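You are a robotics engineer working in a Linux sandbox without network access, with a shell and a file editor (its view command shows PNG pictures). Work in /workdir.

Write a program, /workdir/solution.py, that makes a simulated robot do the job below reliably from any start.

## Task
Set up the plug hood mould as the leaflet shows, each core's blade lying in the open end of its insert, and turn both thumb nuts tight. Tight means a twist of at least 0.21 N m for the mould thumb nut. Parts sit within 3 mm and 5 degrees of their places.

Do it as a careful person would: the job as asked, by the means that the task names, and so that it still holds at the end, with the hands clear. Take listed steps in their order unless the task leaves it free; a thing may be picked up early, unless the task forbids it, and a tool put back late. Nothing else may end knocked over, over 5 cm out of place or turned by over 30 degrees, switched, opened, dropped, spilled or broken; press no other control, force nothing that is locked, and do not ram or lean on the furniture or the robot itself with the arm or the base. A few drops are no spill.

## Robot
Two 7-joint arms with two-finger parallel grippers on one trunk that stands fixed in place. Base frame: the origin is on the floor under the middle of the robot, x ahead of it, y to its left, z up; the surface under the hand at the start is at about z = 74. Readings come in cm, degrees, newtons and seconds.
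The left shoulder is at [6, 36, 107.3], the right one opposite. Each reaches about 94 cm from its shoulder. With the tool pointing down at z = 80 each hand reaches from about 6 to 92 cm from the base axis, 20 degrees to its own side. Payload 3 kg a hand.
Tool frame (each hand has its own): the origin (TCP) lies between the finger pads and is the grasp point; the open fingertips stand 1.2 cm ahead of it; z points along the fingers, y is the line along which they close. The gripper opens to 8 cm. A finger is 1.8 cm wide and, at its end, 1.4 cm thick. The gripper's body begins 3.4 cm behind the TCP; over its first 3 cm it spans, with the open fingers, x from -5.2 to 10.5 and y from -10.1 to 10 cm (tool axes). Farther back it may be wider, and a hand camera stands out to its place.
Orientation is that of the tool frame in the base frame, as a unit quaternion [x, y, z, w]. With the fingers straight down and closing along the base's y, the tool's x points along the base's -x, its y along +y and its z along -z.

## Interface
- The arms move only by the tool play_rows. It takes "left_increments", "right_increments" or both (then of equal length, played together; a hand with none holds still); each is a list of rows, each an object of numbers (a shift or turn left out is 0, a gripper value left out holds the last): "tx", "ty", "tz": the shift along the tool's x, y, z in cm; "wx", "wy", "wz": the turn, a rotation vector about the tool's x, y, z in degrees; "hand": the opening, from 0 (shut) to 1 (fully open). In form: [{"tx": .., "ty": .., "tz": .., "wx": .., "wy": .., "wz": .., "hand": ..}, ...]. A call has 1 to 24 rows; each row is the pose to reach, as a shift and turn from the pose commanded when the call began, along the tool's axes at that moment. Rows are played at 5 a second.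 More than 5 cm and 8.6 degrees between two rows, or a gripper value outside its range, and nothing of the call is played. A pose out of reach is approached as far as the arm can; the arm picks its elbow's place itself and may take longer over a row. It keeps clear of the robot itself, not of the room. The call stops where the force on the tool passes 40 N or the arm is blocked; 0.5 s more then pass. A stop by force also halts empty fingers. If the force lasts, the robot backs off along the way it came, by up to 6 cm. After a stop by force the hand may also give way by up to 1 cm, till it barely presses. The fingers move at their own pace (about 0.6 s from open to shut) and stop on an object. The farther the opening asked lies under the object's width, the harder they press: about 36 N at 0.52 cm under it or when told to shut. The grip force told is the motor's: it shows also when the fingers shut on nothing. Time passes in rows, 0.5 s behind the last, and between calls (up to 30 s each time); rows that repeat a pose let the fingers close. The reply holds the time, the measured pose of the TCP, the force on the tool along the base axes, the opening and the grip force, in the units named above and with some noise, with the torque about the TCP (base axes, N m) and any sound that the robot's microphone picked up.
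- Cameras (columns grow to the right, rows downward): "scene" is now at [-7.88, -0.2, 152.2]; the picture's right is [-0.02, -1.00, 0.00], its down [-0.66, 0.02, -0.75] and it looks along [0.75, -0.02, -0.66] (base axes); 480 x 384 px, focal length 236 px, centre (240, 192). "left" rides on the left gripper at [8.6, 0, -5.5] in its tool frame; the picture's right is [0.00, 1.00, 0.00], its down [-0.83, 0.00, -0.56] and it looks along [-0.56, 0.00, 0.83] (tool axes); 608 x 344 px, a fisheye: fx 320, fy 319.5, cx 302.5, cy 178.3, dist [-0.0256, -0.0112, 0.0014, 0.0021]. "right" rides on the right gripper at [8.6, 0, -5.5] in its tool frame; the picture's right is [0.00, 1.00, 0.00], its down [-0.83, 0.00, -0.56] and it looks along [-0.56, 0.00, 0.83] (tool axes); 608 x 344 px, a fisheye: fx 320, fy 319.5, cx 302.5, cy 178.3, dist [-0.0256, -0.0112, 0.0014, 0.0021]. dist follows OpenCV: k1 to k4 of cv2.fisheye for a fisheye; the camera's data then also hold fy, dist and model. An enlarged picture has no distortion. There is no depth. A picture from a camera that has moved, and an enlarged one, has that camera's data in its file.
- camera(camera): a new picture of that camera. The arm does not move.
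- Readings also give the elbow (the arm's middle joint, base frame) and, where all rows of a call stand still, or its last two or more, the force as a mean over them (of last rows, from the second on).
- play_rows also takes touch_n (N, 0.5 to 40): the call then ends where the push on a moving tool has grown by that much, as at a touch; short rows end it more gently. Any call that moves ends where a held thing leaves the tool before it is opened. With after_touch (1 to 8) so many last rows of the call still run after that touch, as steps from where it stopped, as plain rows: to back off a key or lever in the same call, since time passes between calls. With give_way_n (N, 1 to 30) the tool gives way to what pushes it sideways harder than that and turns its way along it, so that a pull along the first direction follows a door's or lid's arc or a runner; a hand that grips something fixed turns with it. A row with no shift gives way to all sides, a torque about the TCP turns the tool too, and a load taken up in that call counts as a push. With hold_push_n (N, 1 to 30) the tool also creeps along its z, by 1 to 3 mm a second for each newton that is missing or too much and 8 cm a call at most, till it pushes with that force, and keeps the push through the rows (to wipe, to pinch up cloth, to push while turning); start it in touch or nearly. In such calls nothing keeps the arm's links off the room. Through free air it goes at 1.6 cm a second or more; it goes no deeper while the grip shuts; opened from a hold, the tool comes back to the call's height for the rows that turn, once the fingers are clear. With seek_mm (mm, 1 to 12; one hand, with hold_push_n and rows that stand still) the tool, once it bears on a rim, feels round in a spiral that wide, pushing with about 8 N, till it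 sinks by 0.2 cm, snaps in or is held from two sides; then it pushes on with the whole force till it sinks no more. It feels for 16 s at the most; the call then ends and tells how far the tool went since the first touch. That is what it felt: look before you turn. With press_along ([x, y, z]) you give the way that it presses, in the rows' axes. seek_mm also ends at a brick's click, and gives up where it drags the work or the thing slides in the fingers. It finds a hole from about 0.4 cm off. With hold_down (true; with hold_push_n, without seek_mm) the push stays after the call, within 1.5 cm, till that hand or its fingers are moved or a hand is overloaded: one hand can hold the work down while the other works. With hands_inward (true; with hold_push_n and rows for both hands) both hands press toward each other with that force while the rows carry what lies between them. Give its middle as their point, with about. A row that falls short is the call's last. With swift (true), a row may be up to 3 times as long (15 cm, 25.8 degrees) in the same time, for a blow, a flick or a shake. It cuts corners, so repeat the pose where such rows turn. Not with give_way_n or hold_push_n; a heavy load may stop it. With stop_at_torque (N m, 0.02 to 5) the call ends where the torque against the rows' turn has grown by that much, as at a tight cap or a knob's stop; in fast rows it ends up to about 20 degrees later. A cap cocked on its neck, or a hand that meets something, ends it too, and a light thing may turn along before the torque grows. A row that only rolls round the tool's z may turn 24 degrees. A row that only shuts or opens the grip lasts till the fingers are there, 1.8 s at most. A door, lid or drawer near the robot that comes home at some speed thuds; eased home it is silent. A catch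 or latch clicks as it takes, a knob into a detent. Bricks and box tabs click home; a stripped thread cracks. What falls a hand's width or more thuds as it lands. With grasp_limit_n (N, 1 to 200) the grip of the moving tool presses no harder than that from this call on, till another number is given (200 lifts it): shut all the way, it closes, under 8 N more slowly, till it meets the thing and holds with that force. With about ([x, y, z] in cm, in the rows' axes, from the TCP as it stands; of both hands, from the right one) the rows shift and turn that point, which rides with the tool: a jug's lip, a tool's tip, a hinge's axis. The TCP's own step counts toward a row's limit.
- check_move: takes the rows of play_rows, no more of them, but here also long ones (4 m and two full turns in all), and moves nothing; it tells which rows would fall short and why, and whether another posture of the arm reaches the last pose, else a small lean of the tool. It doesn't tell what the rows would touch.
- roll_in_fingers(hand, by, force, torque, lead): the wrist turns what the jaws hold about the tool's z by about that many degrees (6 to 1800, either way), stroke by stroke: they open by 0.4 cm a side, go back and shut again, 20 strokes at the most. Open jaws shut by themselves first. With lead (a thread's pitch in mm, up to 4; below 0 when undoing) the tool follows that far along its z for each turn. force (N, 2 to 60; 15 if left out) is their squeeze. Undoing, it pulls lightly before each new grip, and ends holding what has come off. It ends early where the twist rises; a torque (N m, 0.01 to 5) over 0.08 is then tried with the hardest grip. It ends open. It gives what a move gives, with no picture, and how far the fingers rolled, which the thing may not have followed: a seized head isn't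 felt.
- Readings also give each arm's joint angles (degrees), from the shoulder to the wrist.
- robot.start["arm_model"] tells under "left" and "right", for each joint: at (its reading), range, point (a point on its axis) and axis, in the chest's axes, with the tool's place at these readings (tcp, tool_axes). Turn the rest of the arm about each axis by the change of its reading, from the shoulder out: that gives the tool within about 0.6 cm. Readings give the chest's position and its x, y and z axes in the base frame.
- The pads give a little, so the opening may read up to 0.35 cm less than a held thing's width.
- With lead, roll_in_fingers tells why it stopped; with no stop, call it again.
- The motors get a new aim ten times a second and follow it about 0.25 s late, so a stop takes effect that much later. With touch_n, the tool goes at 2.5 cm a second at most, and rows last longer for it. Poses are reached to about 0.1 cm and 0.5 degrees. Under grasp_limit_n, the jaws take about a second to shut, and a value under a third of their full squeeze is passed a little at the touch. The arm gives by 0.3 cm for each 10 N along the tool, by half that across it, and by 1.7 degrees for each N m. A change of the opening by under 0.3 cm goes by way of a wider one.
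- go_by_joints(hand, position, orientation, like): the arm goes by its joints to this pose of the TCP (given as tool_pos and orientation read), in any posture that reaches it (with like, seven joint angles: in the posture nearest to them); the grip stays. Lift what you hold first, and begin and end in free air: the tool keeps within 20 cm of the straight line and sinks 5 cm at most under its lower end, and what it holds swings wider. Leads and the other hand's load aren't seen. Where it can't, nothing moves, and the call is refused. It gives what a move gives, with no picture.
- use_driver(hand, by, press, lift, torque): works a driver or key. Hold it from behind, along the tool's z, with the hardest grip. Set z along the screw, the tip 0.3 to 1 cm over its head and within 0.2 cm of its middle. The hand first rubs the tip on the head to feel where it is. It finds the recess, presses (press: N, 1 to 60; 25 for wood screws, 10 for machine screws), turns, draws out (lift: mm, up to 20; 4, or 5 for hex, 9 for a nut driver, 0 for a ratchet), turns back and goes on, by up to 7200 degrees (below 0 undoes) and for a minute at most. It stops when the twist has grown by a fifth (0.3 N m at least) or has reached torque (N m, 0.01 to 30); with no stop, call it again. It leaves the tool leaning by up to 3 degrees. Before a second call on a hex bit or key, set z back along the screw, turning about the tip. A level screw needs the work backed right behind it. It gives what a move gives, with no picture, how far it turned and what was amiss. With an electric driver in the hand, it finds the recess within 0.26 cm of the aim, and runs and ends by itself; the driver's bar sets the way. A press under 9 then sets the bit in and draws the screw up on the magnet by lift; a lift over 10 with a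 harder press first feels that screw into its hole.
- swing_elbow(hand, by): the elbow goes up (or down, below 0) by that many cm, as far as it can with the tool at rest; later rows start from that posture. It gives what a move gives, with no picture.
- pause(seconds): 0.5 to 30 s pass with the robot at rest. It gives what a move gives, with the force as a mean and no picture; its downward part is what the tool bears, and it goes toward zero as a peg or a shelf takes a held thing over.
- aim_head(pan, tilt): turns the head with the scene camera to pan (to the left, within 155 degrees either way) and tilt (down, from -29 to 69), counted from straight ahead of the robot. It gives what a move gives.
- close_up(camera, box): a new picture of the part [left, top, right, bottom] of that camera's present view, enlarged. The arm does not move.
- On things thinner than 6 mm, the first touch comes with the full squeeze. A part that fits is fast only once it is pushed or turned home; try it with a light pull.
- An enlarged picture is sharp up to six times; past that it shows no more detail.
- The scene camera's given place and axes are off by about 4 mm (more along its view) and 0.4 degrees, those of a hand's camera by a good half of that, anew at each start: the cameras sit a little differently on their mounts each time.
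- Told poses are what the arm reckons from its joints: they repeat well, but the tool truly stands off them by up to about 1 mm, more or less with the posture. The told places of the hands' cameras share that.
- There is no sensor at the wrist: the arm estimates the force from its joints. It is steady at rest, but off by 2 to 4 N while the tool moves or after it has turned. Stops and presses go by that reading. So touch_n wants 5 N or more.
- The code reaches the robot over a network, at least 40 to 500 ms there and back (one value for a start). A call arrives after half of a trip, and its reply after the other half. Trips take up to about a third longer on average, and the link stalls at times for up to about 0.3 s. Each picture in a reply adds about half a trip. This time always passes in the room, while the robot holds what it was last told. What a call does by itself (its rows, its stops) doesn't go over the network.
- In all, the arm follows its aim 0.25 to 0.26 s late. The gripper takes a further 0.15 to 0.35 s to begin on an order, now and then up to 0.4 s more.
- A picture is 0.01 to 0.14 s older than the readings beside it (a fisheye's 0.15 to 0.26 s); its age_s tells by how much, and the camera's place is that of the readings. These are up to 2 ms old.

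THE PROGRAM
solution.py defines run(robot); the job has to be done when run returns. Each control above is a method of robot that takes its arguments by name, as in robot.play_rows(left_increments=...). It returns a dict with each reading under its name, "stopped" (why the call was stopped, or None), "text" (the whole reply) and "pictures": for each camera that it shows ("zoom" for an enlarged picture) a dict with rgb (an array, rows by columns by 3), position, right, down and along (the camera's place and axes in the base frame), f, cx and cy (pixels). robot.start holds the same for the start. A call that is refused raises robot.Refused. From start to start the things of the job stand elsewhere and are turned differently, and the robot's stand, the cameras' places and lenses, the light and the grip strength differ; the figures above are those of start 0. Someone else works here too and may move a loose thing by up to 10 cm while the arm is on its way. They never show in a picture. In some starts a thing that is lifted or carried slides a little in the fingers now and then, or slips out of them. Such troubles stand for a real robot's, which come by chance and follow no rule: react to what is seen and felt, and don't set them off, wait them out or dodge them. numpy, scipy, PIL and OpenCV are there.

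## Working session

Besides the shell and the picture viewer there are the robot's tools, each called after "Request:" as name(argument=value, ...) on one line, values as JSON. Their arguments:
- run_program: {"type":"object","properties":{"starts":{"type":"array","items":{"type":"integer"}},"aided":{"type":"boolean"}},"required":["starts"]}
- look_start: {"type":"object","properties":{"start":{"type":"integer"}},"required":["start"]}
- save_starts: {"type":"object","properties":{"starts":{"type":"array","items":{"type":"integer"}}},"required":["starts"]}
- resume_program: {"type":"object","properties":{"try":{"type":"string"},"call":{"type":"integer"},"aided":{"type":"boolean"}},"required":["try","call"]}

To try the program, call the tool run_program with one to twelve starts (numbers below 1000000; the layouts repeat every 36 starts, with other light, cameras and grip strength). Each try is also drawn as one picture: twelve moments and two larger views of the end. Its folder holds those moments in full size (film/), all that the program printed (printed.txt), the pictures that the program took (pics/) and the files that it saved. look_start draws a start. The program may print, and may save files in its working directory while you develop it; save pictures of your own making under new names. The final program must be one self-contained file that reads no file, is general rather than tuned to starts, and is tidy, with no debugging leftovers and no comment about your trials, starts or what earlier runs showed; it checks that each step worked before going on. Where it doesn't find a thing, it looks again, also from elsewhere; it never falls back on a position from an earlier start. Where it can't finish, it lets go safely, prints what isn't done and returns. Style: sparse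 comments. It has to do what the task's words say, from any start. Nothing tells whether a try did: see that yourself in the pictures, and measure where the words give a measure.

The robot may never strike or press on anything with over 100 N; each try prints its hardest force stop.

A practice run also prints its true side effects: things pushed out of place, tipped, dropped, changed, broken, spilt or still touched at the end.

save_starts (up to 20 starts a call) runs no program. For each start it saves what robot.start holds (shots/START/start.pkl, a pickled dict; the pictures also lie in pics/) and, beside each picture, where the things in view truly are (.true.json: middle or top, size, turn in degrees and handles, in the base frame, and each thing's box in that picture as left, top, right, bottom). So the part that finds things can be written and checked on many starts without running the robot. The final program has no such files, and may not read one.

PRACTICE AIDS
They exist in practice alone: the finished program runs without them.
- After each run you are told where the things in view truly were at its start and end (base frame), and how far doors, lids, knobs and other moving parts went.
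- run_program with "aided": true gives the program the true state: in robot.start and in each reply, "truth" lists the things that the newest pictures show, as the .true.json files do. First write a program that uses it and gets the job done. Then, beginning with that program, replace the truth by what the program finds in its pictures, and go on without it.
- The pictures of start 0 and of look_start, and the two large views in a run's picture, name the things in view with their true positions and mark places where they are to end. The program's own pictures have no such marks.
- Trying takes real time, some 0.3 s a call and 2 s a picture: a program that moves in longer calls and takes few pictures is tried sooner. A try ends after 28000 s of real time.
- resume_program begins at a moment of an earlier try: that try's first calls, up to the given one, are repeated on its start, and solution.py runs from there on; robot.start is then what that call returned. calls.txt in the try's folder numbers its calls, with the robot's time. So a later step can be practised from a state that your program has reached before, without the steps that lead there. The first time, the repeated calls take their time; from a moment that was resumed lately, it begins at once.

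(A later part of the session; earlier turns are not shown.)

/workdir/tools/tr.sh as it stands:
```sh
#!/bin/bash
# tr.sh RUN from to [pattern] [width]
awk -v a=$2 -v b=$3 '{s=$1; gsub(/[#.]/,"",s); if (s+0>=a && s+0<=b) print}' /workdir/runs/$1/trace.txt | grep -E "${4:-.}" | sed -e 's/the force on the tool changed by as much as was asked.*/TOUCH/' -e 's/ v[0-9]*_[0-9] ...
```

```bash
cd /workdir && cat src/d_find.py src/f_plan.py
```

```text
# ---------------------------------------------------------------- searching

COARSE = (0.5, 0.35, 0.25, 0.15, 0.1)


def best_of(things, count):
    return sorted(things, key=lambda thing: -thing.score)[:count]


def scan(view, kind, attitudes, centre, half, step=0.25):
    """Likely places within a rectangle on a level surface."""
    cell = min(24 * step, max(half))
    cells = grid(*[(np.arange(np.ceil(h / cell)) - (np.ceil(h / cell) - 1) / 2) * 2 * cell for h in half], [0])
    found = [thing for at in cells for thing in sweep_around(view, kind, attitudes, centre + at, cell, step, 3)]
    return [thing for thing in found if (np.abs(thing.middle - centre)[:2] < np.add(half, 0.3)).all()]


def find_fixture(view, kind, yaws, centre, half, known=(), least=0.33, **freedom):
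    attitudes = [turn("z", yaw) for yaw in yaws]
    rough = clear_of(known, best_of(scan(view, kind, attitudes, centre, half, 0.5), 30), 3)
    nearer = [thing for r in rough for thing in sweep_around(view, kind, attitudes, r.pose[:3, 3], 2.5, count=2)]
    found = best_of([settle([view], thing, reaches=COARSE, **freedom) for thing in best_of(nearer, 4)], 1)
    return found[0] if found and found[0].score > least else None


def find_leaflets(view, bolster):
    """The leaflets are the white sheets that lean back behind the work."""
    white = cv2.morphologyEx(view.rgb.min(2), cv2.MORPH_CLOSE, np.ones((5, 5)))
    white /= np.percentile(white, 97)
    slope, across, up = turn("y", 30), np.linspace(-20, 20, 14), np.linspace(0.5, 12, 7)
    inside = carry(slope, np.vstack([grid([0], across, [0.35]), grid([0], [-20.65, 20.65], up)]))
    outside = np.vstack([grid([-0.5], across, [0]), carry(slope, grid([0], [-21.35, 21.35], up))])
    places = grid(np.arange(12, 42, 0.4), np.arange(-75, 40, 0.4), [0])
    inner, outer = (sample(white, view.project(carry(bolster.pose, places[:, None] + p))) for p in (inside, outside))
    contrast, found = np.clip((inner - outer) / 0.15, -1, 1).mean(1) * np.median(inner, axis=1), []
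    while contrast.max() > 0.36 and len(found) < 2:
        place = places[contrast.argmax()]
        found.append(settle([view], Thing("leaflet", bolster.pose @ shift(*place)), reaches=(1.2, 0.8) + COARSE))
        contrast[np.abs(places[:, 1] - place[1]) < 42] = 0
    return found


def overlap(a, b):
    if np.linalg.norm(a.middle - b.middle) > a.shape.radius + b.shape.radius:
        return False
    return any(one.gap(carry(other.pose, np.vstack([other.shape.points, other.shape.skin])), 0) < -0.25
               for one, other in ((a, b), (b, a)))


def agree(a, b):
    return np.linalg.norm(a.middle - b.middle) < 0.6 and abs(a.tilt - b.tilt) < 10 and abs(a.pose[:3, 2] @ b.pose[:3, 2]) > 0.98


def clear_of(known, things, count=None):
    return list(itertools.islice((thing for thing in things if not any(overlap(thing, other) for other in known)), count))


def reversals(things):
    """An insert or a pin has much the same outline both ways round."""
    things = [thing for thing in things if thing.score > 0.25]
    return ([Thing(t.kind, about(t.middle, turn("z", 180)) @ t.pose) for t in things if "insert" in t.kind]
            + [Thing(t.kind, t.pose @ about(t.shape.middle, turn("x", 180))) for t in things if t.kind == "guide pin"])


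def pin_score(view, pin, known):
    """Two edges of something else go on beyond the pin's ends, and lack the sheen of a lying pin between them."""
    echo = max(support(view, Thing(pin.kind, pin.pose @ shift(z=z)), known)[0] for z in (-3, 3))
    across = np.cross(pin.pose[:3, 2], unit(pin.middle - view.eye))
    patch = view.project(pin.middle + grid(np.linspace(-0.33, 0.33, 7), np.linspace(-1.2, 1.2, 9)) @ (unit(across), pin.pose[:3, 2]))
    sheen = np.ptp(np.median(sample(view.tone, patch.reshape(7, 9, 2)).mean(2), axis=1)) / max(np.linalg.norm(across), 0.65)
    return (pin.score + 0.1 - 0.7 * echo) * (0.6 + 0.4 * ramp(sheen, 0.6, 1.5) if 45 < pin.tilt < 135 else 1)


def candidates(view, kind, rests, centre, half, known, count=8):
    """Fitted guesses for a part on a level surface, clear of the known things."""
    found = []
    for rest in rests:
        rough = best_of(scan(view, kind, attitudes_of(kind, rest), centre, half), 60)
        for thing in rough:
            thing.score *= colour_match(view, thing)
        found += [settle([view], thing, known) for thing in clear_of(known, best_of(rough, 60), count)]
    found += [settle([view], thing, known) for thing in reversals(found)]
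    for pin in found if kind == "guide pin" else ():
        pin.score = pin_score(view, pin, known)
    return found


def tumbled(views, kind, centre, span, known):
    """Fitted guesses for a part that leans on something, at any angle, near the centre."""
    attitudes, found = [], []
    for tilt in range(15, 180, 15):
        spins = [0] if kind in ROUND else np.linspace(0, 360, 4 * round(5 * np.sin(np.radians(tilt))), endpoint=False)
        attitudes += [turn("z", yaw) @ turn("y", tilt) @ turn("z", spin) @ shift(*-SHAPES[kind].middle)
                      for yaw in range(0, 360, 15) for spin in spins]
    for view in views:
        rough = [thing for first in range(11) for thing in sweep_around(view, kind, attitudes[first::11], centre, span, 0.3, 6)]
        for thing in rough:
            thing.score *= colour_match(view, thing)
        found += [settle(views, thing, known, COARSE, 0.5, 0.15) for thing in best_of(discounted([view], rough, known), 16)]
    flips = [Thing(kind, thing.pose @ about(thing.shape.middle, turn("z", end) @ turn("x", side)))
             for thing in best_of(found, 3) for end in (0, 180) for side in range(0, 360, 90 if "insert" in kind else 180)]
    found += [settle(views, thing, known, rise=0.3, lean=0.1) for thing in flips]
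    return [thing for thing in clear_of([other for other in known if other.kind not in ("bolster", "top plate")], found)
            if abs(thing.middle[2] - centre[2]) < 2 and any(other.gap(carry(thing.pose, thing.shape.corners), 1) < 0.5 for other in known)]


def discounted(views, things, known):
    """Lowers the scores of guesses by what they owe to the edges of known things."""
    def marks(view, thing):
        others = [other for other in known if other is not thing and in_line(view.eye, thing, other)]
        _, pixels, normals, lengths, _ = traced(view, thing.shape, inverse(view.pose) @ thing.pose, others)
        return np.c_[pixels, 5 * normals[:, 0] ** 2 - 5 * normals[:, 1] ** 2, 10 * normals.prod(1)], lengths

    for view in views:
        taken = KDTree(np.vstack([marks(view, other)[0] for other in known]))
        for thing in things:
            mine, lengths = marks(view, thing)
            owed = 0.5 * lengths @ (taken.query(mine)[0] < 1 + 0.16 * view.scale(thing.middle))
            thing.score -= owed / (lengths.sum() + 0.4) / len(views)
            thing.evidence -= owed / np.sqrt(len(views))
    return things


def convincing(thing):
    return thing.evidence > {"top plate": 15, "guide pin": 2.4 if thing.tilt > 10 else 1.2}.get(thing.kind, 5)


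def choose(found, wanted, eye, least=0.3, odds_of_fallen=0.7):
    """The most plausible of the guesses: none in another's place, and no more of a kind than are wanted."""
    def clash(a, b):
        alike = abs(a.shape.radius - b.shape.radius) < 3
        return overlap(a, b) or alike and np.linalg.norm(np.cross(a.middle - b.middle, unit(a.middle - eye))) < 0.9

    chosen = []
    for thing in sorted(found, key=lambda t: -t.evidence * t.score * (1 if t.tilt < 10 else odds_of_fallen)):
        if (thing.score > least and thing.evidence > 1 and sum(other.kind == thing.kind for other in chosen) < wanted[thing.kind]
                and not any(clash(thing, other) for other in chosen)):
            chosen.append(thing)
    return chosen


def calibrate(views, sightings, bolster, mount_spread, bolster_spread):
    """The error of a camera's mount and the bolster's pose, from views and where each of them put the bolster."""
    spread, corners = np.r_[mount_spread, bolster_spread], bolster.shape.corners[:8]

    def model(x):
        return [(view, bolster.shape, inverse(view.told @ twist(x[:6])) @ bolster.pose @ twist(x[6:]), ()) for view in views]

    def misfit(x):
        return np.concatenate([(view.pixels(carry(seen, corners)) - view.project(carry(sighting.pose, corners))).ravel()
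                               for (view, _, seen, _), sighting in zip(model(x), sightings)] + [3 * x / spread])

    x = adjust(model, spread, (0.25, 0.15, 0.1, 0.07), least_squares(misfit, np.zeros(12), x_scale=spread).x)
    return twist(x[:6]), Thing("bolster", bolster.pose @ twist(x[6:]))


# ---------------------------------------------------------------- planning

Seat = namedtuple("Seat", "kind pose depth")  # the pose on the bolster, and from how far above it the part is guided
Hold = namedtuple("Hold", "pose width cost slant")  # the tool in the part's frame, and its further slant while it closes
Move = namedtuple("Move", "cost arm thing hold pick opening target release way")  # way: seat, shift, drag or push

SEATS = [Seat(kind, shift(x, side * y, z), depth) for kind, x, y, z, depth in [
    ("brass insert", ROW_X, POCKET_Y[1], FLOOR, 1.0),
    ("copper insert", ROW_X, POCKET_Y[0], FLOOR, 1.0),
    ("wide core", SOCKET_X, POCKET_Y[1], FLOOR, 1.0),
    ("slim core", SOCKET_X, POCKET_Y[0], FLOOR, 1.0),
    ("guide pin", ROW_X, PIN_Y, FLOOR, 1.0),
    ("top plate", ROW_X, 0, PLATE_TOP - 1.6, 3.4),
    ("sprue bush", ROW_X, 0, PLATE_TOP - 1.1, 1.1),
    ("thumb nut", ROW_X, STUD_Y, PLATE_TOP, STUD_TOP - PLATE_TOP)] for side in (-1, 1)[:PARTS[kind]]]

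# Two opposite faces of a part: a frame between them with y across, the width, their extent in x and z, the best point.
Grip = namedtuple("Grip", "frame width face best cost")
CROSSWISE, LENGTHWISE, ENDWISE = np.eye(4), turn("z", 90), turn("x", 90)
POOR_HOLD = 2.6  # from this cost on, a part is rather drawn along the bench than lifted


def core_grips(blade):
    grips = [Grip(CROSSWISE, 1.6, (-0.8, 0.8, 0, 3.2), (0, 2.6), 0), Grip(LENGTHWISE, 1.6, (-0.8, 0.8, 3, 3.2), (0, 3.3), 0.7),
             Grip(shift(1.8) @ LENGTHWISE, 5.2, (-blade, blade, 1.9, 2.1), (0, 2), 0.7),
             Grip(shift(z=1.6) @ ENDWISE, 3.2, (-0.8, 0.8, -0.8, 0.8), (0, 0), 0.2)]
    for x in (3, 4.1):
        grips.append(Grip(CROSSWISE, 2 * blade, (2.8, 4.4, 1.9, 2.1), (x, 2), x / 2))
        grips.append(Grip(shift(z=2) @ ENDWISE, 0.48, (2.8, 4.4, -blade, blade), (x, 0), x / 3))
        for askew in (turn("z", angle) for angle in (-36, -24, -12, 12, 24, 36)):
            width = (2 * blade + 2.2 * abs(askew[1, 0])) / askew[0, 0]
            grips.append(Grip(shift(x) @ askew, width, (-0.2, 0.2, 1.8, 2.2), (0, 2), POOR_HOLD + x / 10))
    for askew in (turn("z", angle) for angle in (-45, -22, 22, 45)):
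        grips.append(Grip(askew, 1.6 * np.abs(askew[0, :2]).sum(), (0, 0, 0.3, 3.1), (0, 2.5), 1.6))
    return grips


INSERT_GRIPS = [Grip(LENGTHWISE, 4, (-1.2, 1.2, 0, 2), (0, 1.6), 0), Grip(CROSSWISE, 2.4, (-2, 2, 0, 2), (0, 1.6), 0.2),
                Grip(shift(z=1) @ ENDWISE, 2, (-2, 2, -1.2, 1.2), (0, 0), 0.8)]
GRIPS = {"brass insert": INSERT_GRIPS, "copper insert": INSERT_GRIPS, "wide core": core_grips(0.58),
         "slim core": core_grips(0.33), "guide pin": [Grip(CROSSWISE, 1.2, (0, 0, 0.3, 3.3), (0, 2.8), 0)],
         "top plate": [Grip(LENGTHWISE, 4.4, (x - 0.3, x + 0.3, 0.4, 1.3), (x, 1.5), abs(x) / 10) for x in (0, -7, 7, -11, 11)],
         "sprue bush": [Grip(CROSSWISE, 2.8, (0, 0, 1.1, 2.45), (0, 2.1), 0),
                        Grip(shift(z=1.23) @ ENDWISE, 2.45, (-0.5, 0.5, -0.5, 0.5), (0, 0), 0.8)],
         "thumb nut": [Grip(CROSSWISE, 3, (0, 0, 0.53, 1.57), (0, 1.4), 0),
                       Grip(shift(z=0.79) @ ENDWISE, 1.57, (-0.6, 0.6, -0.6, 0.6), (0, 0), 0.8)]}
PAD, PAD_HALF, HOVER, MOST_LEAN = 0.33, 0.875, 6.0, 68
TIGHT, ROOMY = np.array([0.06, 0.12, 0.1]), np.array([0.6, 2.0, 3.0])  # room for the fingers, the hand and the arm


def bite(pads, attitude, face):
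    """How deeply square pads with these middles overlap the face."""
    low, high, axes = np.array(face[::2]), np.array(face[1::2]), attitude[:3:2, :3:2]
    off, half = pads[..., ::2] - (low + high) / 2, (high - low) / 2
    return np.minimum(PAD_HALF + half @ np.abs(axes) - np.abs(off @ axes), PAD_HALF * np.abs(axes[0]).sum() + half - np.abs(off)).min(-1)


def holds_between(kind, floors, square, step):
    """Holds that keep the fingers above two planes of the part's frame: the surface it leaves and the one it goes to."""
    holds, ticks = [], np.arange(-22, 13) * 0.1
    offsets = grid([0] if square and kind in ("top plate", "thumb nut") else ticks[10:], [0], ticks)
    for grip in GRIPS[kind]:
        if abs(wrap(4 * heading(grip.frame))) > 1 and (square or floors[:, 2].min() < 0.99):
            continue  # a grip askew only serves to move a standing part
        points, planes = offsets + (grip.best[0], 0, grip.best[1]), floors @ grip.frame
        points = points[bite(points, np.eye(4), grip.face) > 0]
        heights, astray = points @ planes[:, :3].T + planes[:, 3], np.linalg.norm(points[:, ::2] - grip.best, axis=1)
        slants = [0] if square else np.arange(-22.5, 23, step) * (0.55 if grip.width > 2 else 1.3)
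        for flip, pitch, slant in itertools.product((0, 180), np.arange(0, 360, step), slants):
            attitude = turn("z", flip) @ turn("y", pitch)
            ups = planes[:, :3] @ (attitude @ turn("x", slant))[:3, :3]
            if ups[:, 2].max() > -np.cos(np.radians(MOST_LEAN)):
                continue
            free = heights + ((fingers(grip.width + 0.8 + 0.6 * bool(slant)) - UP * PAD) @ ups.T).min(0)
            uneven = grip.width / 2 * np.tan(np.radians(slant)) * attitude[:3, 2]
            depth = bite(np.array([points - uneven, points + uneven]), attitude, grip.face).min(0)
            cost = (grip.cost + 0.4 * astray + 3 * np.maximum(PAD_HALF - depth, 0) + (1 + abs(slant) / 15) * bool(slant)
                    + 2 * np.maximum(0.3 - free, 0).sum(1))
            cost[(free.min(1) < 0.13) | (depth < 0.39)] = np.inf
            if cost.min() < np.inf:
                half = turn("x", slant / 2)  # the part may or may not square itself to slanted pads
                holds += [Hold(grip.frame @ shift(*points[i]) @ attitude @ half @ shift(z=-PAD), grip.width, cost[i],
                               about(UP * PAD, half)) for i in {(cost - k * free.sum(1)).argmin() for k in (0, 0.8, 5)}]
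    return holds


def lean_of(tools):
    return np.degrees(np.arccos(np.clip(-tools[..., 2, 2], -1, 1)))


def alike(kind, pose):
    """The poses in which the part looks the same and has a level y axis if it is round."""
    if kind not in ROUND:
        return [pose, pose @ turn("z", 180)] if kind == "top plate" else [pose]
    if abs(pose[2, 2]) > 0.98:
        return [pose @ turn("z", spin - heading(pose)) for spin in range(0, 360, 15)]
    return [pose @ turn("z", np.degrees(np.arctan2(pose[2, 1], pose[2, 0])))]
< truncated lines 254-355 >
...rgets, which are all tilted alike, if it costs under ceiling."""
        starts, options, best = np.array(alike(thing.kind, thing.pose)), [], None
        floors = np.array([starts[0][2] - (0, 0, 0, thing.low[2]), targets[0][2] - (0, 0, 0, floor)])
        most = {"thumb nut": 1, "top plate": 8}.get(thing.kind, 62) if way == "seat" else MOST_LEAN
        for hold in holds_between(thing.kind, floors, way == "seat", step):
            picks, ends = starts[:(len(starts) + 1) // 2] @ hold.pose @ hold.slant, np.array(targets) @ hold.pose
            leans = np.array([lean_of(picks[0]), lean_of(ends[0])])
            if leans[1] > most or abs(hold.pose[1, 3]) > 3 and way != "drag":
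                continue
            cost = hold.cost + (leans / 60 + (leans / 50) ** 2).sum() + ((leans[1] / 32) ** 2 if way == "seat" else 2.5)
            options += [(cost + 0.3 * (arm is not self.active), arm, hold, picks[arm.reaches(picks)])
                        for arm in self.arms if arm.reaches(picks).any() and arm.reaches(ends).any()]
        others = self.others(thing)
        for cost, arm, hold, picks in sorted(options, key=lambda option: option[0]):
            if cost >= ceiling:
                break
            if thing.shape.gap(carry(hold.pose @ inverse(hold.slant), fingers(hold.width + 0.5)), 0.1) < 0.1:
                continue
            ways = []
            for tool in picks:
                effort, opening = self.effort(arm, tool, thing, hold.width + np.array([2.2, 1.4, 0.8]), others)
                ways.append((cost + effort + separation(arm.pose, tool)[1] / 400, tool, opening))
            cost, pick, opening = min(ways, key=lambda option: option[0])
            effort, target, release = self.landing(arm, thing, hold, pick, targets if cost < ceiling else [])
            if cost + effort < ceiling:
                best = Move(cost + effort, arm, thing, hold, pick, opening, target, release, way)
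                ceiling = 0.93 * best.cost
        return best

    def free_poses(self, thing, attitude):
        """Poses at a free spot in front of the bolster, or beside it."""
        others, long = self.others(thing), thing.kind == "top plate"
        outline = grid([0], np.linspace(-12, 12, 13) if long else [0], [1])
        spots = carry(self.bolster.pose, grid(np.arange(-22, 5, 2), np.arange(-24, 25, 2), [0]))
        wish = 0.8 * carry(self.bolster.pose, (-18, 0, 0)) + 0.2 * thing.middle
        spot = max(spots, key=lambda at: 8 * self.gap(at + outline, others, 6) + 3 * self.gap(at + outline, self.standing, 13)
                   - np.linalg.norm(at - wish))
        poses = [resting(thing.kind, turn("z", yaw) @ attitude) for yaw in range(0, 360, 180 if long else 15)]
        least = min(pose[0, 2] for pose in poses)  # a lying part is stood up most easily with its top toward the robot
        return [shift(spot[0], spot[1], self.level) @ pose for pose in poses if pose[0, 2] < least + 1.1]

    def slid_poses(self, thing, distance):
        """The poses that the part can be drawn to, that far toward the robot."""
        if self.perched(thing):
            return []
        others, outline = self.others(thing), carry(thing.pose, thing.shape.points)
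        slides = [distance * turn("z", bearing)[:3, 0] for bearing in (180, 155, 205, 130, 230, 105, 255)]
        return [shift(*slide) @ thing.pose for slide in slides if self.gap(outline + slide, [self.bolster], 3) > 1.2
                and all(self.gap(outline + t * slide, others, 1) > 0.5 for t in np.linspace(0.2, 1, 6))]

    def seating(self, thing, seat):
        floor = seat.pose[2, 3] + self.level + (seat.depth if seat.depth < 2 else 0)
        return self.transfer(thing, alike(thing.kind, self.bolster.pose @ seat.pose), floor, "seat")

    def relocation(self, thing, attitude, **search):
        return self.transfer(thing, self.free_poses(thing, attitude), self.level, "shift", **search)

    def drag(self, thing, seat):
        """A move that draws the plate nearer by one end, if it can to where its middle is within reach."""
        moves, place = [], self.loose.index(thing)
        for target in (pose for distance in (9, 7, 5.5, 4, 2.5) for pose in self.slid_poses(thing, distance)):
            move = self.transfer(thing, [target], self.level, "drag")
            if move:
                self.loose[place] = Thing(thing.kind, target)
                after = self.seating(self.loose[place], seat) or self.relocation(self.loose[place], np.eye(4))
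                self.loose[place] = thing
                moves.append(move._replace(cost=move.cost + (after.cost if after else target[0, 3])))
        return easiest(moves)

    def dragged(self, move):
        """The same grip, used to draw the part out into the open without lifting it, where there is room for that."""
        thing, options = move.thing, [(np.inf, move)]
        for target in (pose for distance in (9, 6, 3.5) for pose in self.slid_poses(thing, distance)):
            slide = target[:3, 3] - thing.pose[:3, 3]
            efforts = [self.effort(move.arm, shift(*part) @ move.pick, Thing(thing.kind, shift(*part) @ thing.pose), [move.opening],
                                   self.others(thing))[0] for part in np.linspace(slide / 6, slide, 6)]
            gain = slide @ unit(carry(self.bolster.pose, (-18, 0, 0)) - thing.middle)
            options.append((np.mean(efforts) - gain, move._replace(target=target, release=move.opening, way="drag")))
        return min(options, key=lambda option: option[0])[1]

    def push(self, thing, point, slide, opening, cost, height=0.3):
        """A move in which the shut fingers, or one finger of the open hand, slide the part along."""
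        best, others = None, self.others(thing)
        for pitch, askew, side in itertools.product((0, -15, 15, -30, 30, -45, 45), (0, -12, 12), (1, -1)):
            pick = turn("z", np.degrees(np.arctan2(slide[1], slide[0])) + 90 * side + askew) @ DOWN @ turn("y", pitch)
            pick[:3, 3] = point - carry(pick, (0, side * opening / 2, PAD))
            pick[2, 3] += self.level + height - carry(pick, fingers(opening))[:, 2].min()
            tips = carry(pick, fingers(opening))
            pusher, backs = tips[(tips - point) @ unit(slide) < 4], np.outer(np.arange(thing.shape.radius + 3, -1, -0.15), -unit(slide))
            back = next((way for way in backs if thing.gap(pusher + way, 1) < 0.55), None)
            if back is None or thing.kind != "top plate" and thing.gap((tips + back)[tips[:, 2] < self.level + height + 0.7], 1) > 0.7:
                continue  # pushed so high up, it would tip over
            pick = shift(*back) @ pick
            for arm in (arm for arm in self.arms if arm.reaches(pick)):
                least = total = cost + abs(pitch) / 45 + abs(askew) / 30
                for part in np.linspace(0, 1.05 * slide, int(np.linalg.norm(slide) / 1.5) + 2):
                    total = max(total, least + self.effort(arm, shift(*part) @ pick, Thing(thing.kind, shift(*part) @ thing.pose),
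                                                           [opening], others)[0])
                    if total >= (best.cost if best else np.inf):
                        break
                else:
                    best = Move(total, arm, thing, Hold(inverse(thing.pose) @ pick, opening, 0, np.eye(4)), pick, opening,
                                shift(*slide) @ thing.pose, opening, "push")
        return best

    def rake(self, thing):
        """A push that draws the part out toward the open."""
        slides = [(pose - thing.pose)[:3, 3] for pose in self.slid_poses(thing, 7) + self.slid_poses(thing, 3.5)]
        bulk, inward = carry(thing.pose, thing.shape.skin.mean(0)), unit(carry(self.bolster.pose, (-18, 0, 0)) - thing.middle)
        return easiest(self.push(thing, bulk, slide, 8, 6 - 0.35 * slide @ inward) for slide in slides)

    def shove(self, thing):
        """A push that takes a part off the bolster's side or, if no finger gets in between, along it till it sticks out."""
        moves, others, outline = [], self.others(thing), carry(thing.pose, thing.shape.points)
        if self.bolster.gap(outline, 3) > 2.2:
            return None
        least = min(self.gap(outline, others, 1), 0.4) - 0.3
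        for way in (self.bolster.pose[:3, :3] @ turn("z", bearing)[:3, 0] for bearing in range(0, 360, 90)):
            edge = (carry(self.bolster.pose, self.bolster.shape.corners) @ way).max()
            outward = thing.middle @ way > edge
            for lever in np.array([0, -1, 1]) * (0.86 * thing.shape.radius if outward else 0.8):
                distance = 3.5 + abs(lever) / 5 if outward else edge + 4 - (outline @ way).max()
                point = thing.middle + lever * np.cross(UP, way)
                if distance > 1 and all(self.gap(carry(pushed(thing, point, part), thing.shape.points), others, 1) > least
                                        for part in np.linspace(0, distance * way, 12)):
                    moves.append(self.push(thing, point, distance * way, 0.2, (6 if outward else 10) + (distance + abs(lever)) / 5))
        return easiest(moves)

    def dislodge(self, thing):
        """A push that sweeps a part off what it has landed on."""
        others = [other for other in self.others(thing) if other.high[2] > thing.low[2] + 0.5 and other is not self.bolster]
        outline, tall = carry(thing.pose, thing.shape.points), thing.high[2] - thing.low[2]
        least = min(self.gap(outline, others, 1), 0.2) - 0.3
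        ways = [turn("z", heading(self.bolster.pose) + bearing)[:3, 0] for bearing in range(0, 360, 45)]
        return easiest(self.push(thing, thing.middle + lever * np.cross(UP, way), 4.5 * way, 0.2, 10 + 2 * way[0] - depth + abs(lever),
                                 thing.high[2] - depth - self.level)
                       for way in ways if all(self.gap(outline + part, others, 1) > least for part in np.linspace(0, 4.5 * way, 10))
                       for depth in (0.3, 0.6, tall - 0.4) for lever in (0, -1.7, 1.7))

    def righting(self, thing, attitude, ceiling=np.inf):
        """A move that turns the part to the attitude, or so nearly that it settles there when let go."""
        best, tilting = None, swing(attitude[2, :3], alike(thing.kind, thing.pose)[0][2, :3])
        for short in (0, 7.5, 15)[:1 if np.linalg.norm(tilting) < 1.2 else 2 if thing.kind == "guide pin" else 3]:
            move = self.relocation(thing, attitude @ twist(np.r_[0, 0, 0, -np.radians(short) * unit(tilting)]), ceiling=ceiling - short / 4)
            if move:
                best, ceiling = move, move.cost + short / 4
        return best

    def plan(self, thing, seat):
        """A move to the seat or, where no grip suits both ends, to a spot from which it goes better."""
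        aloft = self.perched(thing)
        if thing.kind == "top plate" and not aloft and self.bolster.gap(thing.middle[None], 5) < 4.2 and (move := self.shove(thing)):
            return move
        move = self.seating(thing, seat)
        if not move or move.cost > 3:
            move = self.righting(thing, np.eye(4), move.cost - 1.5 * self.shifts if move else np.inf) or move
        if thing.kind == "top plate" and thing.tilt < 5 and (not move or move.cost > 7):
            return move if aloft else self.drag(thing, seat) or move or self.shove(thing)
        sides = [("y", 90), ("y", -90)] if thing.kind in ROUND else [("x", 90), ("x", -90), ("y", -90)]
        for side in sides + [("y", 180)] * int(thing.tilt < 172) if thing.tilt > 110 else ():
            move = move or self.righting(thing, turn(*side))
        if not move or thing.tilt < 5 and move.cost > 9:
            attitude = alike(thing.kind, thing.pose)[0]
            move = (not move and self.relocation(thing, attitude, ceiling=9)
                    or self.relocation(thing, attitude, ceiling=move.cost if move else np.inf, step=2.5) or move)
        if not move or move.hold.cost >= POOR_HOLD and angle_between(move.target[2, :3], thing.pose[2, :3]) < 5:
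            move = easiest([move and self.dragged(move), self.rake(thing)])
        return move or (self.dislodge(thing) if aloft else self.shove(thing))

    def route(self, arm, goal, near):
        """Poses that take the tool to the goal, as low as clears everything. near: the fingers and their load."""
        start, end = arm.pose, arm.posture(goal)
        if end is None:
            raise Setback("a pose is out of reach")
        roll = -arm.sign * np.degrees(end[6] - arm.joints[6] + (end[4] * np.cos(end[5]) - arm.joints[4] * np.cos(arm.joints[5])))
        front = carry(self.bolster.pose, (-6, 8 * arm.sign, 12))
        best = np.inf, None
        for via in (None, start[:3, 3], goal[:3, 3], (start[:3, 3] + goal[:3, 3]) / 2, front):
            corners = [start, start.copy(), goal.copy(), goal]
            if via is not None:
                corners[1][:3, 3] = corners[2][:3, 3] = via
            poses = [start] + [pose for a, b, hint in zip(corners, corners[1:], (None, roll, None))
                               if not np.allclose(a, b) for pose in between(a, b, 2.5, 7, hint)]
            best = min(best, self.lifted(arm, poses, near), key=lambda option: option[0])
            if best[0] < 12:
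                break
        if best[1] is None:
            raise Setback("there is no clear way for the arm")
        return best[1]

    def lifted(self, arm, poses, near):
        """Raises the poses over what is in the way. Gives a cost and the raised path."""
        things, wish = self.standing + self.loose, np.array([1.5, 2.0, 2.0])
        joints, lifts, squeeze = arm.joints, [], 0
        for i, pose in enumerate(poses):
            joints = arm.posture(pose, joints)
            if joints is None:
                return np.inf, None
            links, tried = arm.links(joints), []
            least = max(self.level + 4.6 - carry(pose, near)[:, 2].min(), 0)
            for lift in least + np.array([0, 1, 2, 3, 4, 5.5, 7, 9, 12, 15, 18, 22]):
                room = self.room(shift(z=lift) @ pose, near, links + UP * lift, things, wish)
                if room.min() > (0.3 if 0 < i < len(poses) - 1 else 0):
                    tried.append((lift + 16 * (1 - room / wish).max() ** 2, lift))
                if tried and min(tried)[0] < lift + 1:
                    break
            if not tried:
                return np.inf, None
            lifts.append(min(tried)[1])
            squeeze = max(squeeze, min(tried)[0] - lifts[-1])
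        apart = np.abs(np.subtract.outer(np.arange(len(poses)), np.arange(len(poses))))
        lifts = np.maximum((np.array(lifts) - 0.7 * np.maximum(apart - 1, 0)).max(1), 0)
        path = [poses[0]] + [shift(z=lift) @ pose for lift, pose in zip(lifts, poses)] + [poses[-1]]
        return (lifts.max() + 2 * squeeze + len(poses) / 15,
                [pose for a, b in zip(path, path[1:]) for pose in between(a, b, 2.8)])
```

```bash
cd /workdir && sed -n 96,200p src/f_plan.py
```

```text
        return [pose @ turn("z", spin - heading(pose)) for spin in range(0, 360, 15)]
    return [pose @ turn("z", np.degrees(np.arctan2(pose[2, 1], pose[2, 0])))]


def pushed(thing, point, slide):
    """The pose to which a push through the point slides and turns the part."""
    lever = np.cross(point - thing.middle, unit(slide))[2]
    spin = lever * np.linalg.norm(slide) / (thing.shape.radius ** 2 + lever ** 2)
    return shift(*slide) @ about(point, turn("z", np.degrees(spin) if abs(lever) > 3 else 0)) @ thing.pose


def easiest(moves):
    return min(filter(None, moves), key=lambda move: move.cost, default=None)


class Bench:
    """What is known to stand where, and the ways of the hands among it."""

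    def __init__(self, arms):
        self.arms, self.active, self.shifts = arms, None, 0
        self.level, self.bolster = BENCH_HEIGHT, None
        self.fixtures, self.loose, self.done = [], [], []
        self.setbacks = []  # for each one with the present part: the arm at work and the pose it was bound for

    @property
    def seated(self):
        return [Thing(seat.kind, self.bolster.pose @ seat.pose) for seat in self.done]

    @property
    def due(self):
        """The next part, as it is to sit."""
        seat = SEATS[len(self.done)]
        return Thing(seat.kind, self.bolster.pose @ seat.pose)

    @property
    def standing(self):
        return [self.bolster] + self.fixtures + self.seated

    def perched(self, thing):
        return thing.low[2] > self.level + 0.5

    def gap(self, points, things, limit):
        low, high = points.min(0), points.max(0)
        for thing in things:
            if max((low - thing.high).max(), (thing.low - high).max()) < max(limit, 0):
                limit = thing.gap(points, limit)
        return limit

    def room(self, tool, near, links, things, limits=ROOMY):
        hand = carry(tool, HAND)
        return np.array([self.gap(carry(tool, near), things, limits[0]),
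                         self.gap(hand, things, min(limits[1], hand[:, 2].min() - self.level)),
                         self.gap(links, things, min(limits[2] + LINK_RADIUS, links[:, 2].min() - self.level)) - LINK_RADIUS])

    def effort(self, arm, tool, part, openings, others):
        """How awkward it is to have the fingers round the part there, and the best of the openings."""
        def fits(opening):
            tips = carry(tool, fingers(opening))
            return tips[:, 2].min() >= self.level + 0.12 and self.gap(tips, others, 0.1) > TIGHT[0] and part.gap(tips, 0.2) >= 0.12

        best, hand = (np.inf, None), carry(tool, HAND)
        if (hand[:, 2].min() < self.level + TIGHT[1] or not any(map(fits, openings))
                or self.gap(hand, others + [part], TIGHT[1]) < TIGHT[1]):
            return best
        distance, angle = separation(arm.pose, tool)
        seed = arm.joints if distance < 9 and angle < 20 else None
        joints = arm.posture(tool, seed)
        if joints is None or arm.posture(shift(z=HOVER) @ tool, seed) is None:
            return best
        failures = sum(who is arm and np.less(separation(where, tool), (8, 12)).all() for who, where in self.setbacks)
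        for rank, opening in enumerate(openings):
            if not fits(opening):
                continue
            room = self.room(tool, fingers(opening), arm.links(joints), others)
            if (room > TIGHT).all():
                cramp = 1.5 * ((1 - room / ROOMY) ** 2).sum() + 20 * max(0.55 - room[1:].min(), 0)
                best = min(best, (arm.strain(joints) + cramp + 0.15 * rank + max(failures - 1, 0), opening))
            if room[0] >= ROOMY[0] or (room[1:] <= TIGHT[1:]).any():
                break
        return best

    def screened(self, arm, tool, part):
        """Whether something stands between the hand's camera and the part."""
        eye, top = carry(tool @ arm.mount, (0, 0, 0)) + 3 * UP, np.array([[*part.middle[:2], part.high[2] - 0.3]])
        return any(other.gap(top, 1) > 0.65 and other.hides(top, eye, 0.6)[0] for other in self.standing)

    def others(self, thing):
        return self.standing + [other for other in self.loose if other is not thing]

    def landing(self, arm, thing, hold, start, targets):
        """The easiest target for a held part: the effort, the target and the opening that lets go."""
        best = np.inf, None, None
        for turning, i in sorted((separation(start, pose @ hold.pose)[1] / 600, i) for i, pose in enumerate(targets)):
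            if turning < best[0] and arm.reaches(targets[i] @ hold.pose):
                effort, release = self.effort(arm, targets[i] @ hold.pose, Thing(thing.kind, targets[i]),
                                              hold.width + np.array([1.2, 0.7, 0.4]), self.others(thing))
                if effort + turning < best[0]:
                    effort += 2 * self.screened(arm, targets[i] @ hold.pose, Thing(thing.kind, targets[i]))
                if effort + turning < best[0]:
                    best = effort + turning, targets[i], release
        return best

    def transfer(self, thing, targets, floor, way, ceiling=np.inf, step=7.5):
        """The easiest move with one grip to any of the targets, which are all tilted alike, if it costs under ceiling."""
        starts, options, best = np.array(alike(thing.kind, thing.pose)), [], None
```

```bash
cd /workdir && cat runs/032_start249/printed.txt | cut -c1-200 | head -40; tools/tr.sh 032_start249 340 660 "Setback|seat|short|DROP|drop|inspect|survey|move|plan" 200 | head -80
```

```text
#370 top plate: no top plate is within reach
#453 sprue bush: the sprue bush is not where it was seen
#478 sprue bush: the sprue bush is not in the fingers
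#642 sprue bush: the sprue bush does not go in
#788 sprue bush: the sprue bush does not go in
#934 sprue bush: the sprue bush does not go in
#1080 sprue bush: the sprue bush does not go in
#1226 sprue bush: the sprue bush does not go in
#1372 sprue bush: the sprue bush does not go in
#1518 sprue bush: the sprue bush does not go in
#1528 Not done: sprue bush, thumb nut, thumb nut
#1528 END calls 1528 cpu 356 real 5156
#349 plan top plate[88.97 -5.18 75.74] h0 t35 s0.87 e51.5 {WRONG 29.17 0.82 0.94 h0 T180} top plate@0.0 -> None (4.2s) 
#353 inspect right thumb nut[76.87  0.32 74.77] h0 t0 s0.38 e2.6 {-0.13 -0.08 -0.03 h0 T0} -> thumb nut[76.99  0.31 74.75] h0 t0 s0.65 e7.5 {-0.01 -0.09 -0.05 h0 T0} (0.2s) 
#355 inspect right thumb nut[76.99  0.31 74.75] h0 t0 s0.65 e7.5 {-0.01 -0.09 -0.05 h0 T0} -> thumb nut[76.98  0.32 74.76] h0 t0 s0.65 e7.4 {-0.02 -0.08 -0.04 h0 T0} (0.3s) 
#357 inspect right thumb nut[76.98  0.32 74.76] h0 t0 s0.65 e7.4 {-0.02 -0.08 -0.04 h0 T0} -> thumb nut[76.96  0.31 74.74] h0 t0 s0.69 e8.1 {-0.04 -0.09 -0.06 h0 T0} (0.3s) 
#370 plan top plate[88.97 -5.18 75.74] h0 t35 s0.87 e51.5 {WRONG 29.17 0.82 0.94 h0 T180} top plate@0.0 -> None (4.4s) 
#380 survey [leaflet[100.88  -6.02  86.96] h-0 t0 s0.86 e44.3; leaflet[100.93 -64.66  86.88] h0 t0 s0.78 e29.4; rack[ 74.89 -41.64  85.98] h-0 t0 s0.60 e88.9; press[ 67.17 -64.68  85.49] h-0 t0 s0.55 
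#380 plan top plate[59.78 -5.99 74.79] h174 t180 s0.72 e62.1 {-0.02 0.01 -0.01 h0 T180} top plate@0.0 -> Move(right c10.77 w0.2 hc0.0 open0.2/0.2 pick y-0 l0 end y-0 l0 PUSH sl0 at[ -1.62 -14.63   0.4
#383 inspect right top plate[59.78 -5.99 74.79] h174 t180 s0.72 e62.1 {-0.02 0.01 -0.01 h0 T180} -> top plate[59.71 -6.04 74.78] h174 t180 s0.62 e58.9 {-0.09 -0.04 -0.02 h0 T180} (0.9s) 
#383 plan top plate[59.71 -6.04 74.78] h174 t180 s0.62 e58.9 {-0.09 -0.04 -0.02 h0 T180} top plate@0.0 -> Move(right c10.77 w0.2 hc0.0 open0.2/0.2 pick y-0 l0 end y-0 l0 PUSH sl0 at[ 1.59 14.63  0.43]
#385 inspect right top plate[59.71 -6.04 74.78] h174 t180 s0.62 e58.9 {-0.09 -0.04 -0.02 h0 T180} -> top plate[59.79 -6.   74.8 ] h174 t180 s0.64 e61.9 {-0.01 0.00 0.00 h0 T180} (1.0s) 
#385 plan top plate[59.79 -6.   74.8 ] h174 t180 s0.64 e61.9 {-0.01 0.00 0.00 h0 T180} top plate@0.0 -> Move(right c10.77 w0.2 hc0.0 open0.2/0.2 pick y-0 l0 end y-0 l0 PUSH sl0 at[ -1.58 -14.63   0.45
#387 inspect right top plate[59.79 -6.   74.8 ] h174 t180 s0.64 e61.9 {-0.01 0.00 0.00 h0 T180} -> top plate[59.74 -6.02 74.79] h174 t180 s0.63 e60.5 {-0.06 -0.02 -0.01 h0 T180} (1.0s) 
#387 plan top plate[59.74 -6.02 74.79] h174 t180 s0.63 e60.5 {-0.06 -0.02 -0.01 h0 T180} top plate@0.0 -> Move(right c10.77 w0.2 hc0.0 open0.2/0.2 pick y-0 l0 end y-0 l0 PUSH sl0 at[ 1.58 14.63  0.44]
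#396 plan top plate[59.72 -9.4  74.79] h174 t180 s0.00 e0.0 {-0.28 0.00 -0.01 h0 T180} top plate@0.0 -> Move(right c9.61 w0.2 hc0.0 open0.2/0.2 pick y90 l0 end y90 l0 PUSH sl0 at[ -4.33 -10.53   0.44]
#398 inspect right top plate[59.72 -9.4  74.79] h174 t180 s0.00 e0.0 {-0.28 0.00 -0.01 h0 T180} -> top plate[59.88 -9.42 74.72] h174 t180 s0.74 e54.5 {-0.12 -0.02 -0.08 h0 T180} (0.8s) 
#398 plan top plate[59.88 -9.42 74.72] h174 t180 s0.74 e54.5 {-0.12 -0.02 -0.08 h0 T180} top plate@0.0 -> Move(right c9.64 w0.2 hc0.0 open0.2/0.2 pick y90 l0 end y90 l0 PUSH sl0 at[ -4.35 -10.57   0.3
#406 plan top plate[56.98 -9.01 74.72] h163 t180 s0.00 e0.0 {-0.32 -0.11 -0.08 h0 T180} top plate@0.0 -> Move(right c12.73 w4.4 hc2.1 open6.6/5.6 pick y73 l8 end y90 l68 SHIFT sl0 at[0.  0.8 0. ]) (2.
#408 inspect right top plate[56.98 -9.01 74.72] h163 t180 s0.00 e0.0 {-0.32 -0.11 -0.08 h0 T180} -> top plate[57.26 -9.08 74.56] h-19 t0 s0.79 e39.2 {WRONG -0.04 -0.18 -0.24 h0 T180} (1.1s) 
#408 plan top plate[57.26 -9.08 74.56] h-19 t0 s0.79 e39.2 {WRONG -0.04 -0.18 -0.24 h0 T180} top plate@0.0 -> Move(right c3.14 w4.4 hc1.3 open6.6/5.6 pick y71 l0 end y90 l0 SEAT sl0 at[0.  0.  1.7]) (
#419 short [0.06 0.01 0.03] [0. 0.] 
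#422 seat top plate[69.32 -6.01 78.21] h0 t0 s0.89 e34.5 {WRONG 0.02 -0.01 -0.39 h0 T180} [0.03 0.04 0.01] [top plate[69.23 -5.97 78.63] h1 t10 s0.67 e35.1 {WRONG -0.07 0.03 0.03 h1 T180}]
#422 plan sprue bush[49.96 -7.99 75.21] h30 t0 s0.00 e0.0 {-0.04 0.01 0.01 h0 T0} sprue bush@0.0 -> Move(right c0.29 w2.8 hc0.1 open5.0/4.0 pick y90 l0 end y90 l0 SEAT sl0 at[0.  0.  2.4]) (0.6s) 
#424 inspect right sprue bush[49.96 -7.99 75.21] h30 t0 s0.00 e0.0 {-0.04 0.01 0.01 h0 T0} -> sprue bush[49.93 -8.01 75.21] h0 t0 s0.81 e11.5 {-0.07 -0.01 0.01 h0 T0} (0.3s) 
#424 plan sprue bush[49.93 -8.01 75.21] h0 t0 s0.81 e11.5 {-0.07 -0.01 0.01 h0 T0} sprue bush@0.0 -> Move(right c0.29 w2.8 hc0.1 open5.0/4.0 pick y90 l0 end y90 l0 SEAT sl0 at[0.  0.  2.4]) (0.6s) 
#442 survey [leaflet[100.88  -6.02  86.96] h-0 t0 s0.86 e44.2; leaflet[100.93 -64.66  86.88] h0 t0 s0.78 e29.6; rack[ 74.89 -41.64  85.99] h-0 t0 s0.60 e88.7; press[ 67.11 -64.67  85.49] h0 t0 s0.52 e
#442 plan sprue bush[75.01 -4.89 75.38] h91 t90 s0.61 e2.0 {WRONG 5.51 -0.29 -5.02 h0 T90} sprue bush@0.0 -> Move(right c3.80 w2.5 hc0.8 open4.7/3.7 pick y1 l0 end y1 l0 SHIFT sl0 at[0.   0.   1.23]) 
#453 inspect right sprue bush[75.01 -4.89 75.38] h91 t90 s0.61 e2.0 {WRONG 5.51 -0.29 -5.02 h0 T90} -> None (4.3s) 
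#463 survey [leaflet[100.88  -6.02  86.96] h-0 t0 s0.86 e44.3; leaflet[100.93 -64.66  86.88] h0 t0 s0.78 e29.6; rack[ 74.89 -41.64  85.99] h-0 t0 s0.60 e89.3; press[ 67.14 -64.67  85.49] h-0 t0 s0.53 
#463 plan sprue bush[69.51 -4.62 80.37] h-91 t90 s0.53 e5.3 {0.01 -0.02 -0.03 h0 T90} sprue bush@0.0 -> Move(left c7.10 w2.8 hc0.1 open5.0/4.0 pick y-91 l30 end y-105 l53 SHIFT sl0 at[0.2 0.  2.1]) (2
#473 inspect left sprue bush[69.51 -4.62 80.37] h-91 t90 s0.53 e5.3 {0.01 -0.02 -0.03 h0 T90} -> sprue bush[69.49 -4.55 80.38] h91 t90 s0.66 e12.8 {-0.01 0.05 -0.02 h0 T90} (6.0s) 
#473 plan sprue bush[69.49 -4.55 80.38] h91 t90 s0.66 e12.8 {-0.01 0.05 -0.02 h0 T90} sprue bush@0.0 -> Move(left c7.55 w2.8 hc0.1 open5.0/4.0 pick y-90 l37 end y-105 l52 SHIFT sl0 at[0.2 0.  2.2]) (1
#489 survey [leaflet[100.88  -6.02  86.96] h-0 t0 s0.86 e44.3; leaflet[100.92 -64.66  86.88] h0 t0 s0.79 e29.7; rack[ 74.89 -41.64  85.99] h-0 t0 s0.60 e89.3; press[ 67.14 -64.67  85.49] h-0 t0 s0.53 
#489 plan sprue bush[69.45 -4.64 80.38] h-91 t90 s0.51 e5.3 {WRONG -0.85 -0.04 -0.02 h0 T90} sprue bush@0.0 -> Move(left c7.10 w2.8 hc0.1 open5.0/4.0 pick y-92 l30 end y-105 l53 SHIFT sl0 at[0.2 0.  2
#499 inspect left sprue bush[69.45 -4.64 80.38] h-91 t90 s0.51 e5.3 {WRONG -0.85 -0.04 -0.02 h0 T90} -> sprue bush[70.26 -4.6  80.43] h-86 t89 s0.67 e13.7 {-0.04 -0.00 0.03 h0 T90} (5.7s) 
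#499 plan sprue bush[70.26 -4.6  80.43] h-86 t89 s0.67 e13.7 {-0.04 -0.00 0.03 h0 T90} sprue bush@0.0 -> Move(left c7.70 w2.8 hc0.1 open5.0/4.0 pick y-90 l37 end y-105 l52 SHIFT sl0 at[0.2 0.  2.2]) (
#513 plan sprue bush[49.96 -7.99 75.21] h-105 t0 s0.00 e0.0 {-0.14 0.01 0.01 h0 T0} sprue bush@0.0 -> Move(left c0.37 w2.8 hc0.1 open5.0/4.0 pick y-105 l0 end y-105 l0 SEAT sl0 at[0.  0.  2.4]) (0.5s)
#515 inspect left sprue bush[49.96 -7.99 75.21] h-105 t0 s0.00 e0.0 {-0.14 0.01 0.01 h0 T0} -> sprue bush[50.02 -8.1  75.19] h0 t0 s0.83 e11.7 {-0.08 -0.10 -0.01 h0 T0} (0.2s) 
#515 plan sprue bush[50.02 -8.1  75.19] h0 t0 s0.83 e11.7 {-0.08 -0.10 -0.01 h0 T0} sprue bush@0.0 -> Move(left c0.25 w2.8 hc0.1 open5.0/4.0 pick y-105 l0 end y-105 l0 SEAT sl0 at[0.  0.  2.4]) (0.5s)
#526 short [-0.01 -0.05  1.38] [0. 0.] 
#532 short [-0.02 -0.04  1.33] [0. 0.] 
#538 short [-0.02  0.    1.35] [0. 0.] 
#542 short [ 0.13 -0.01  1.36] [0.13 0.  ] 
#546 short [0.09 0.09 1.34] [0.07 0.11] 
#550 short [-0.07  0.07  1.34] [-0.06  0.11] 
#554 short [-0.13  0.02  1.34] [-0.13  0.  ] 
#558 short [-0.07 -0.11  1.32] [-0.07 -0.11] 
#562 short [ 0.09 -0.09  1.33] [ 0.07 -0.11] 
#568 short [-0.01 -0.05  1.35] [0. 0.] 
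#572 short [ 0.16 -0.02  1.33] [0.13 0.  ] 
#576 short [0.08 0.08 1.34] [0.07 0.11] 
#580 short [-0.02  0.1   1.34] [-0.06  0.11] 
#584 short [-0.16  0.    1.33] [-0.13  0.  ] 
#588 short [-0.06 -0.15  1.35] [-0.07 -0.11] 
#592 short [ 0.07 -0.15  1.36] [ 0.07 -0.11] 
#596 short [ 0.25 -0.05  1.34] [0.25 0.  ] 
#600 short [0.24 0.11 1.35] [0.22 0.12] 
#604 short [0.17 0.19 1.34] [0.13 0.22] 
#608 short [0.01 0.23 1.37] [0.   0.25] 
#612 short [-0.11  0.23  1.34] [-0.12  0.22] 
#616 short [-0.2   0.12  1.33] [-0.22  0.12] 
#620 short [-0.19 -0.02  1.34] [-0.25  0.  ] 
#624 short [-0.24 -0.14  1.34] [-0.22 -0.13] 
#628 short [-0.11 -0.26  1.34] [-0.13 -0.22] 
#632 short [ 0.02 -0.3   1.33] [-0.   -0.25] 
#636 short [ 0.16 -0.22  1.34] [ 0.13 -0.22] 
#640 short [ 0.16 -0.13  1.34] [ 0.22 -0.13] 
#658 survey [leaflet[100.88  -6.02  86.96] h-0 t0 s0.86 e44.2; leaflet[100.93 -64.66  86.88] h0 t0 s0.79 e29.7; rack[ 74.89 -41.64  85.98] h-0 t0 s0.60 e89.4; press[ 67.11 -64.67  85.49] h0 t0 s0.53 e
#658 plan sprue bush[49.96 -7.99 75.21] h75 t0 s0.00 e0.0 {-0.14 -0.19 0.01 h0 T0} sprue bush@0.0 -> Move(left c0.54 w2.8 hc0.1 open5.0/4.0 pick y0 l0 end y-0 l0 SEAT sl0 at[0.  0.  2.4]) (0.8s) 
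```

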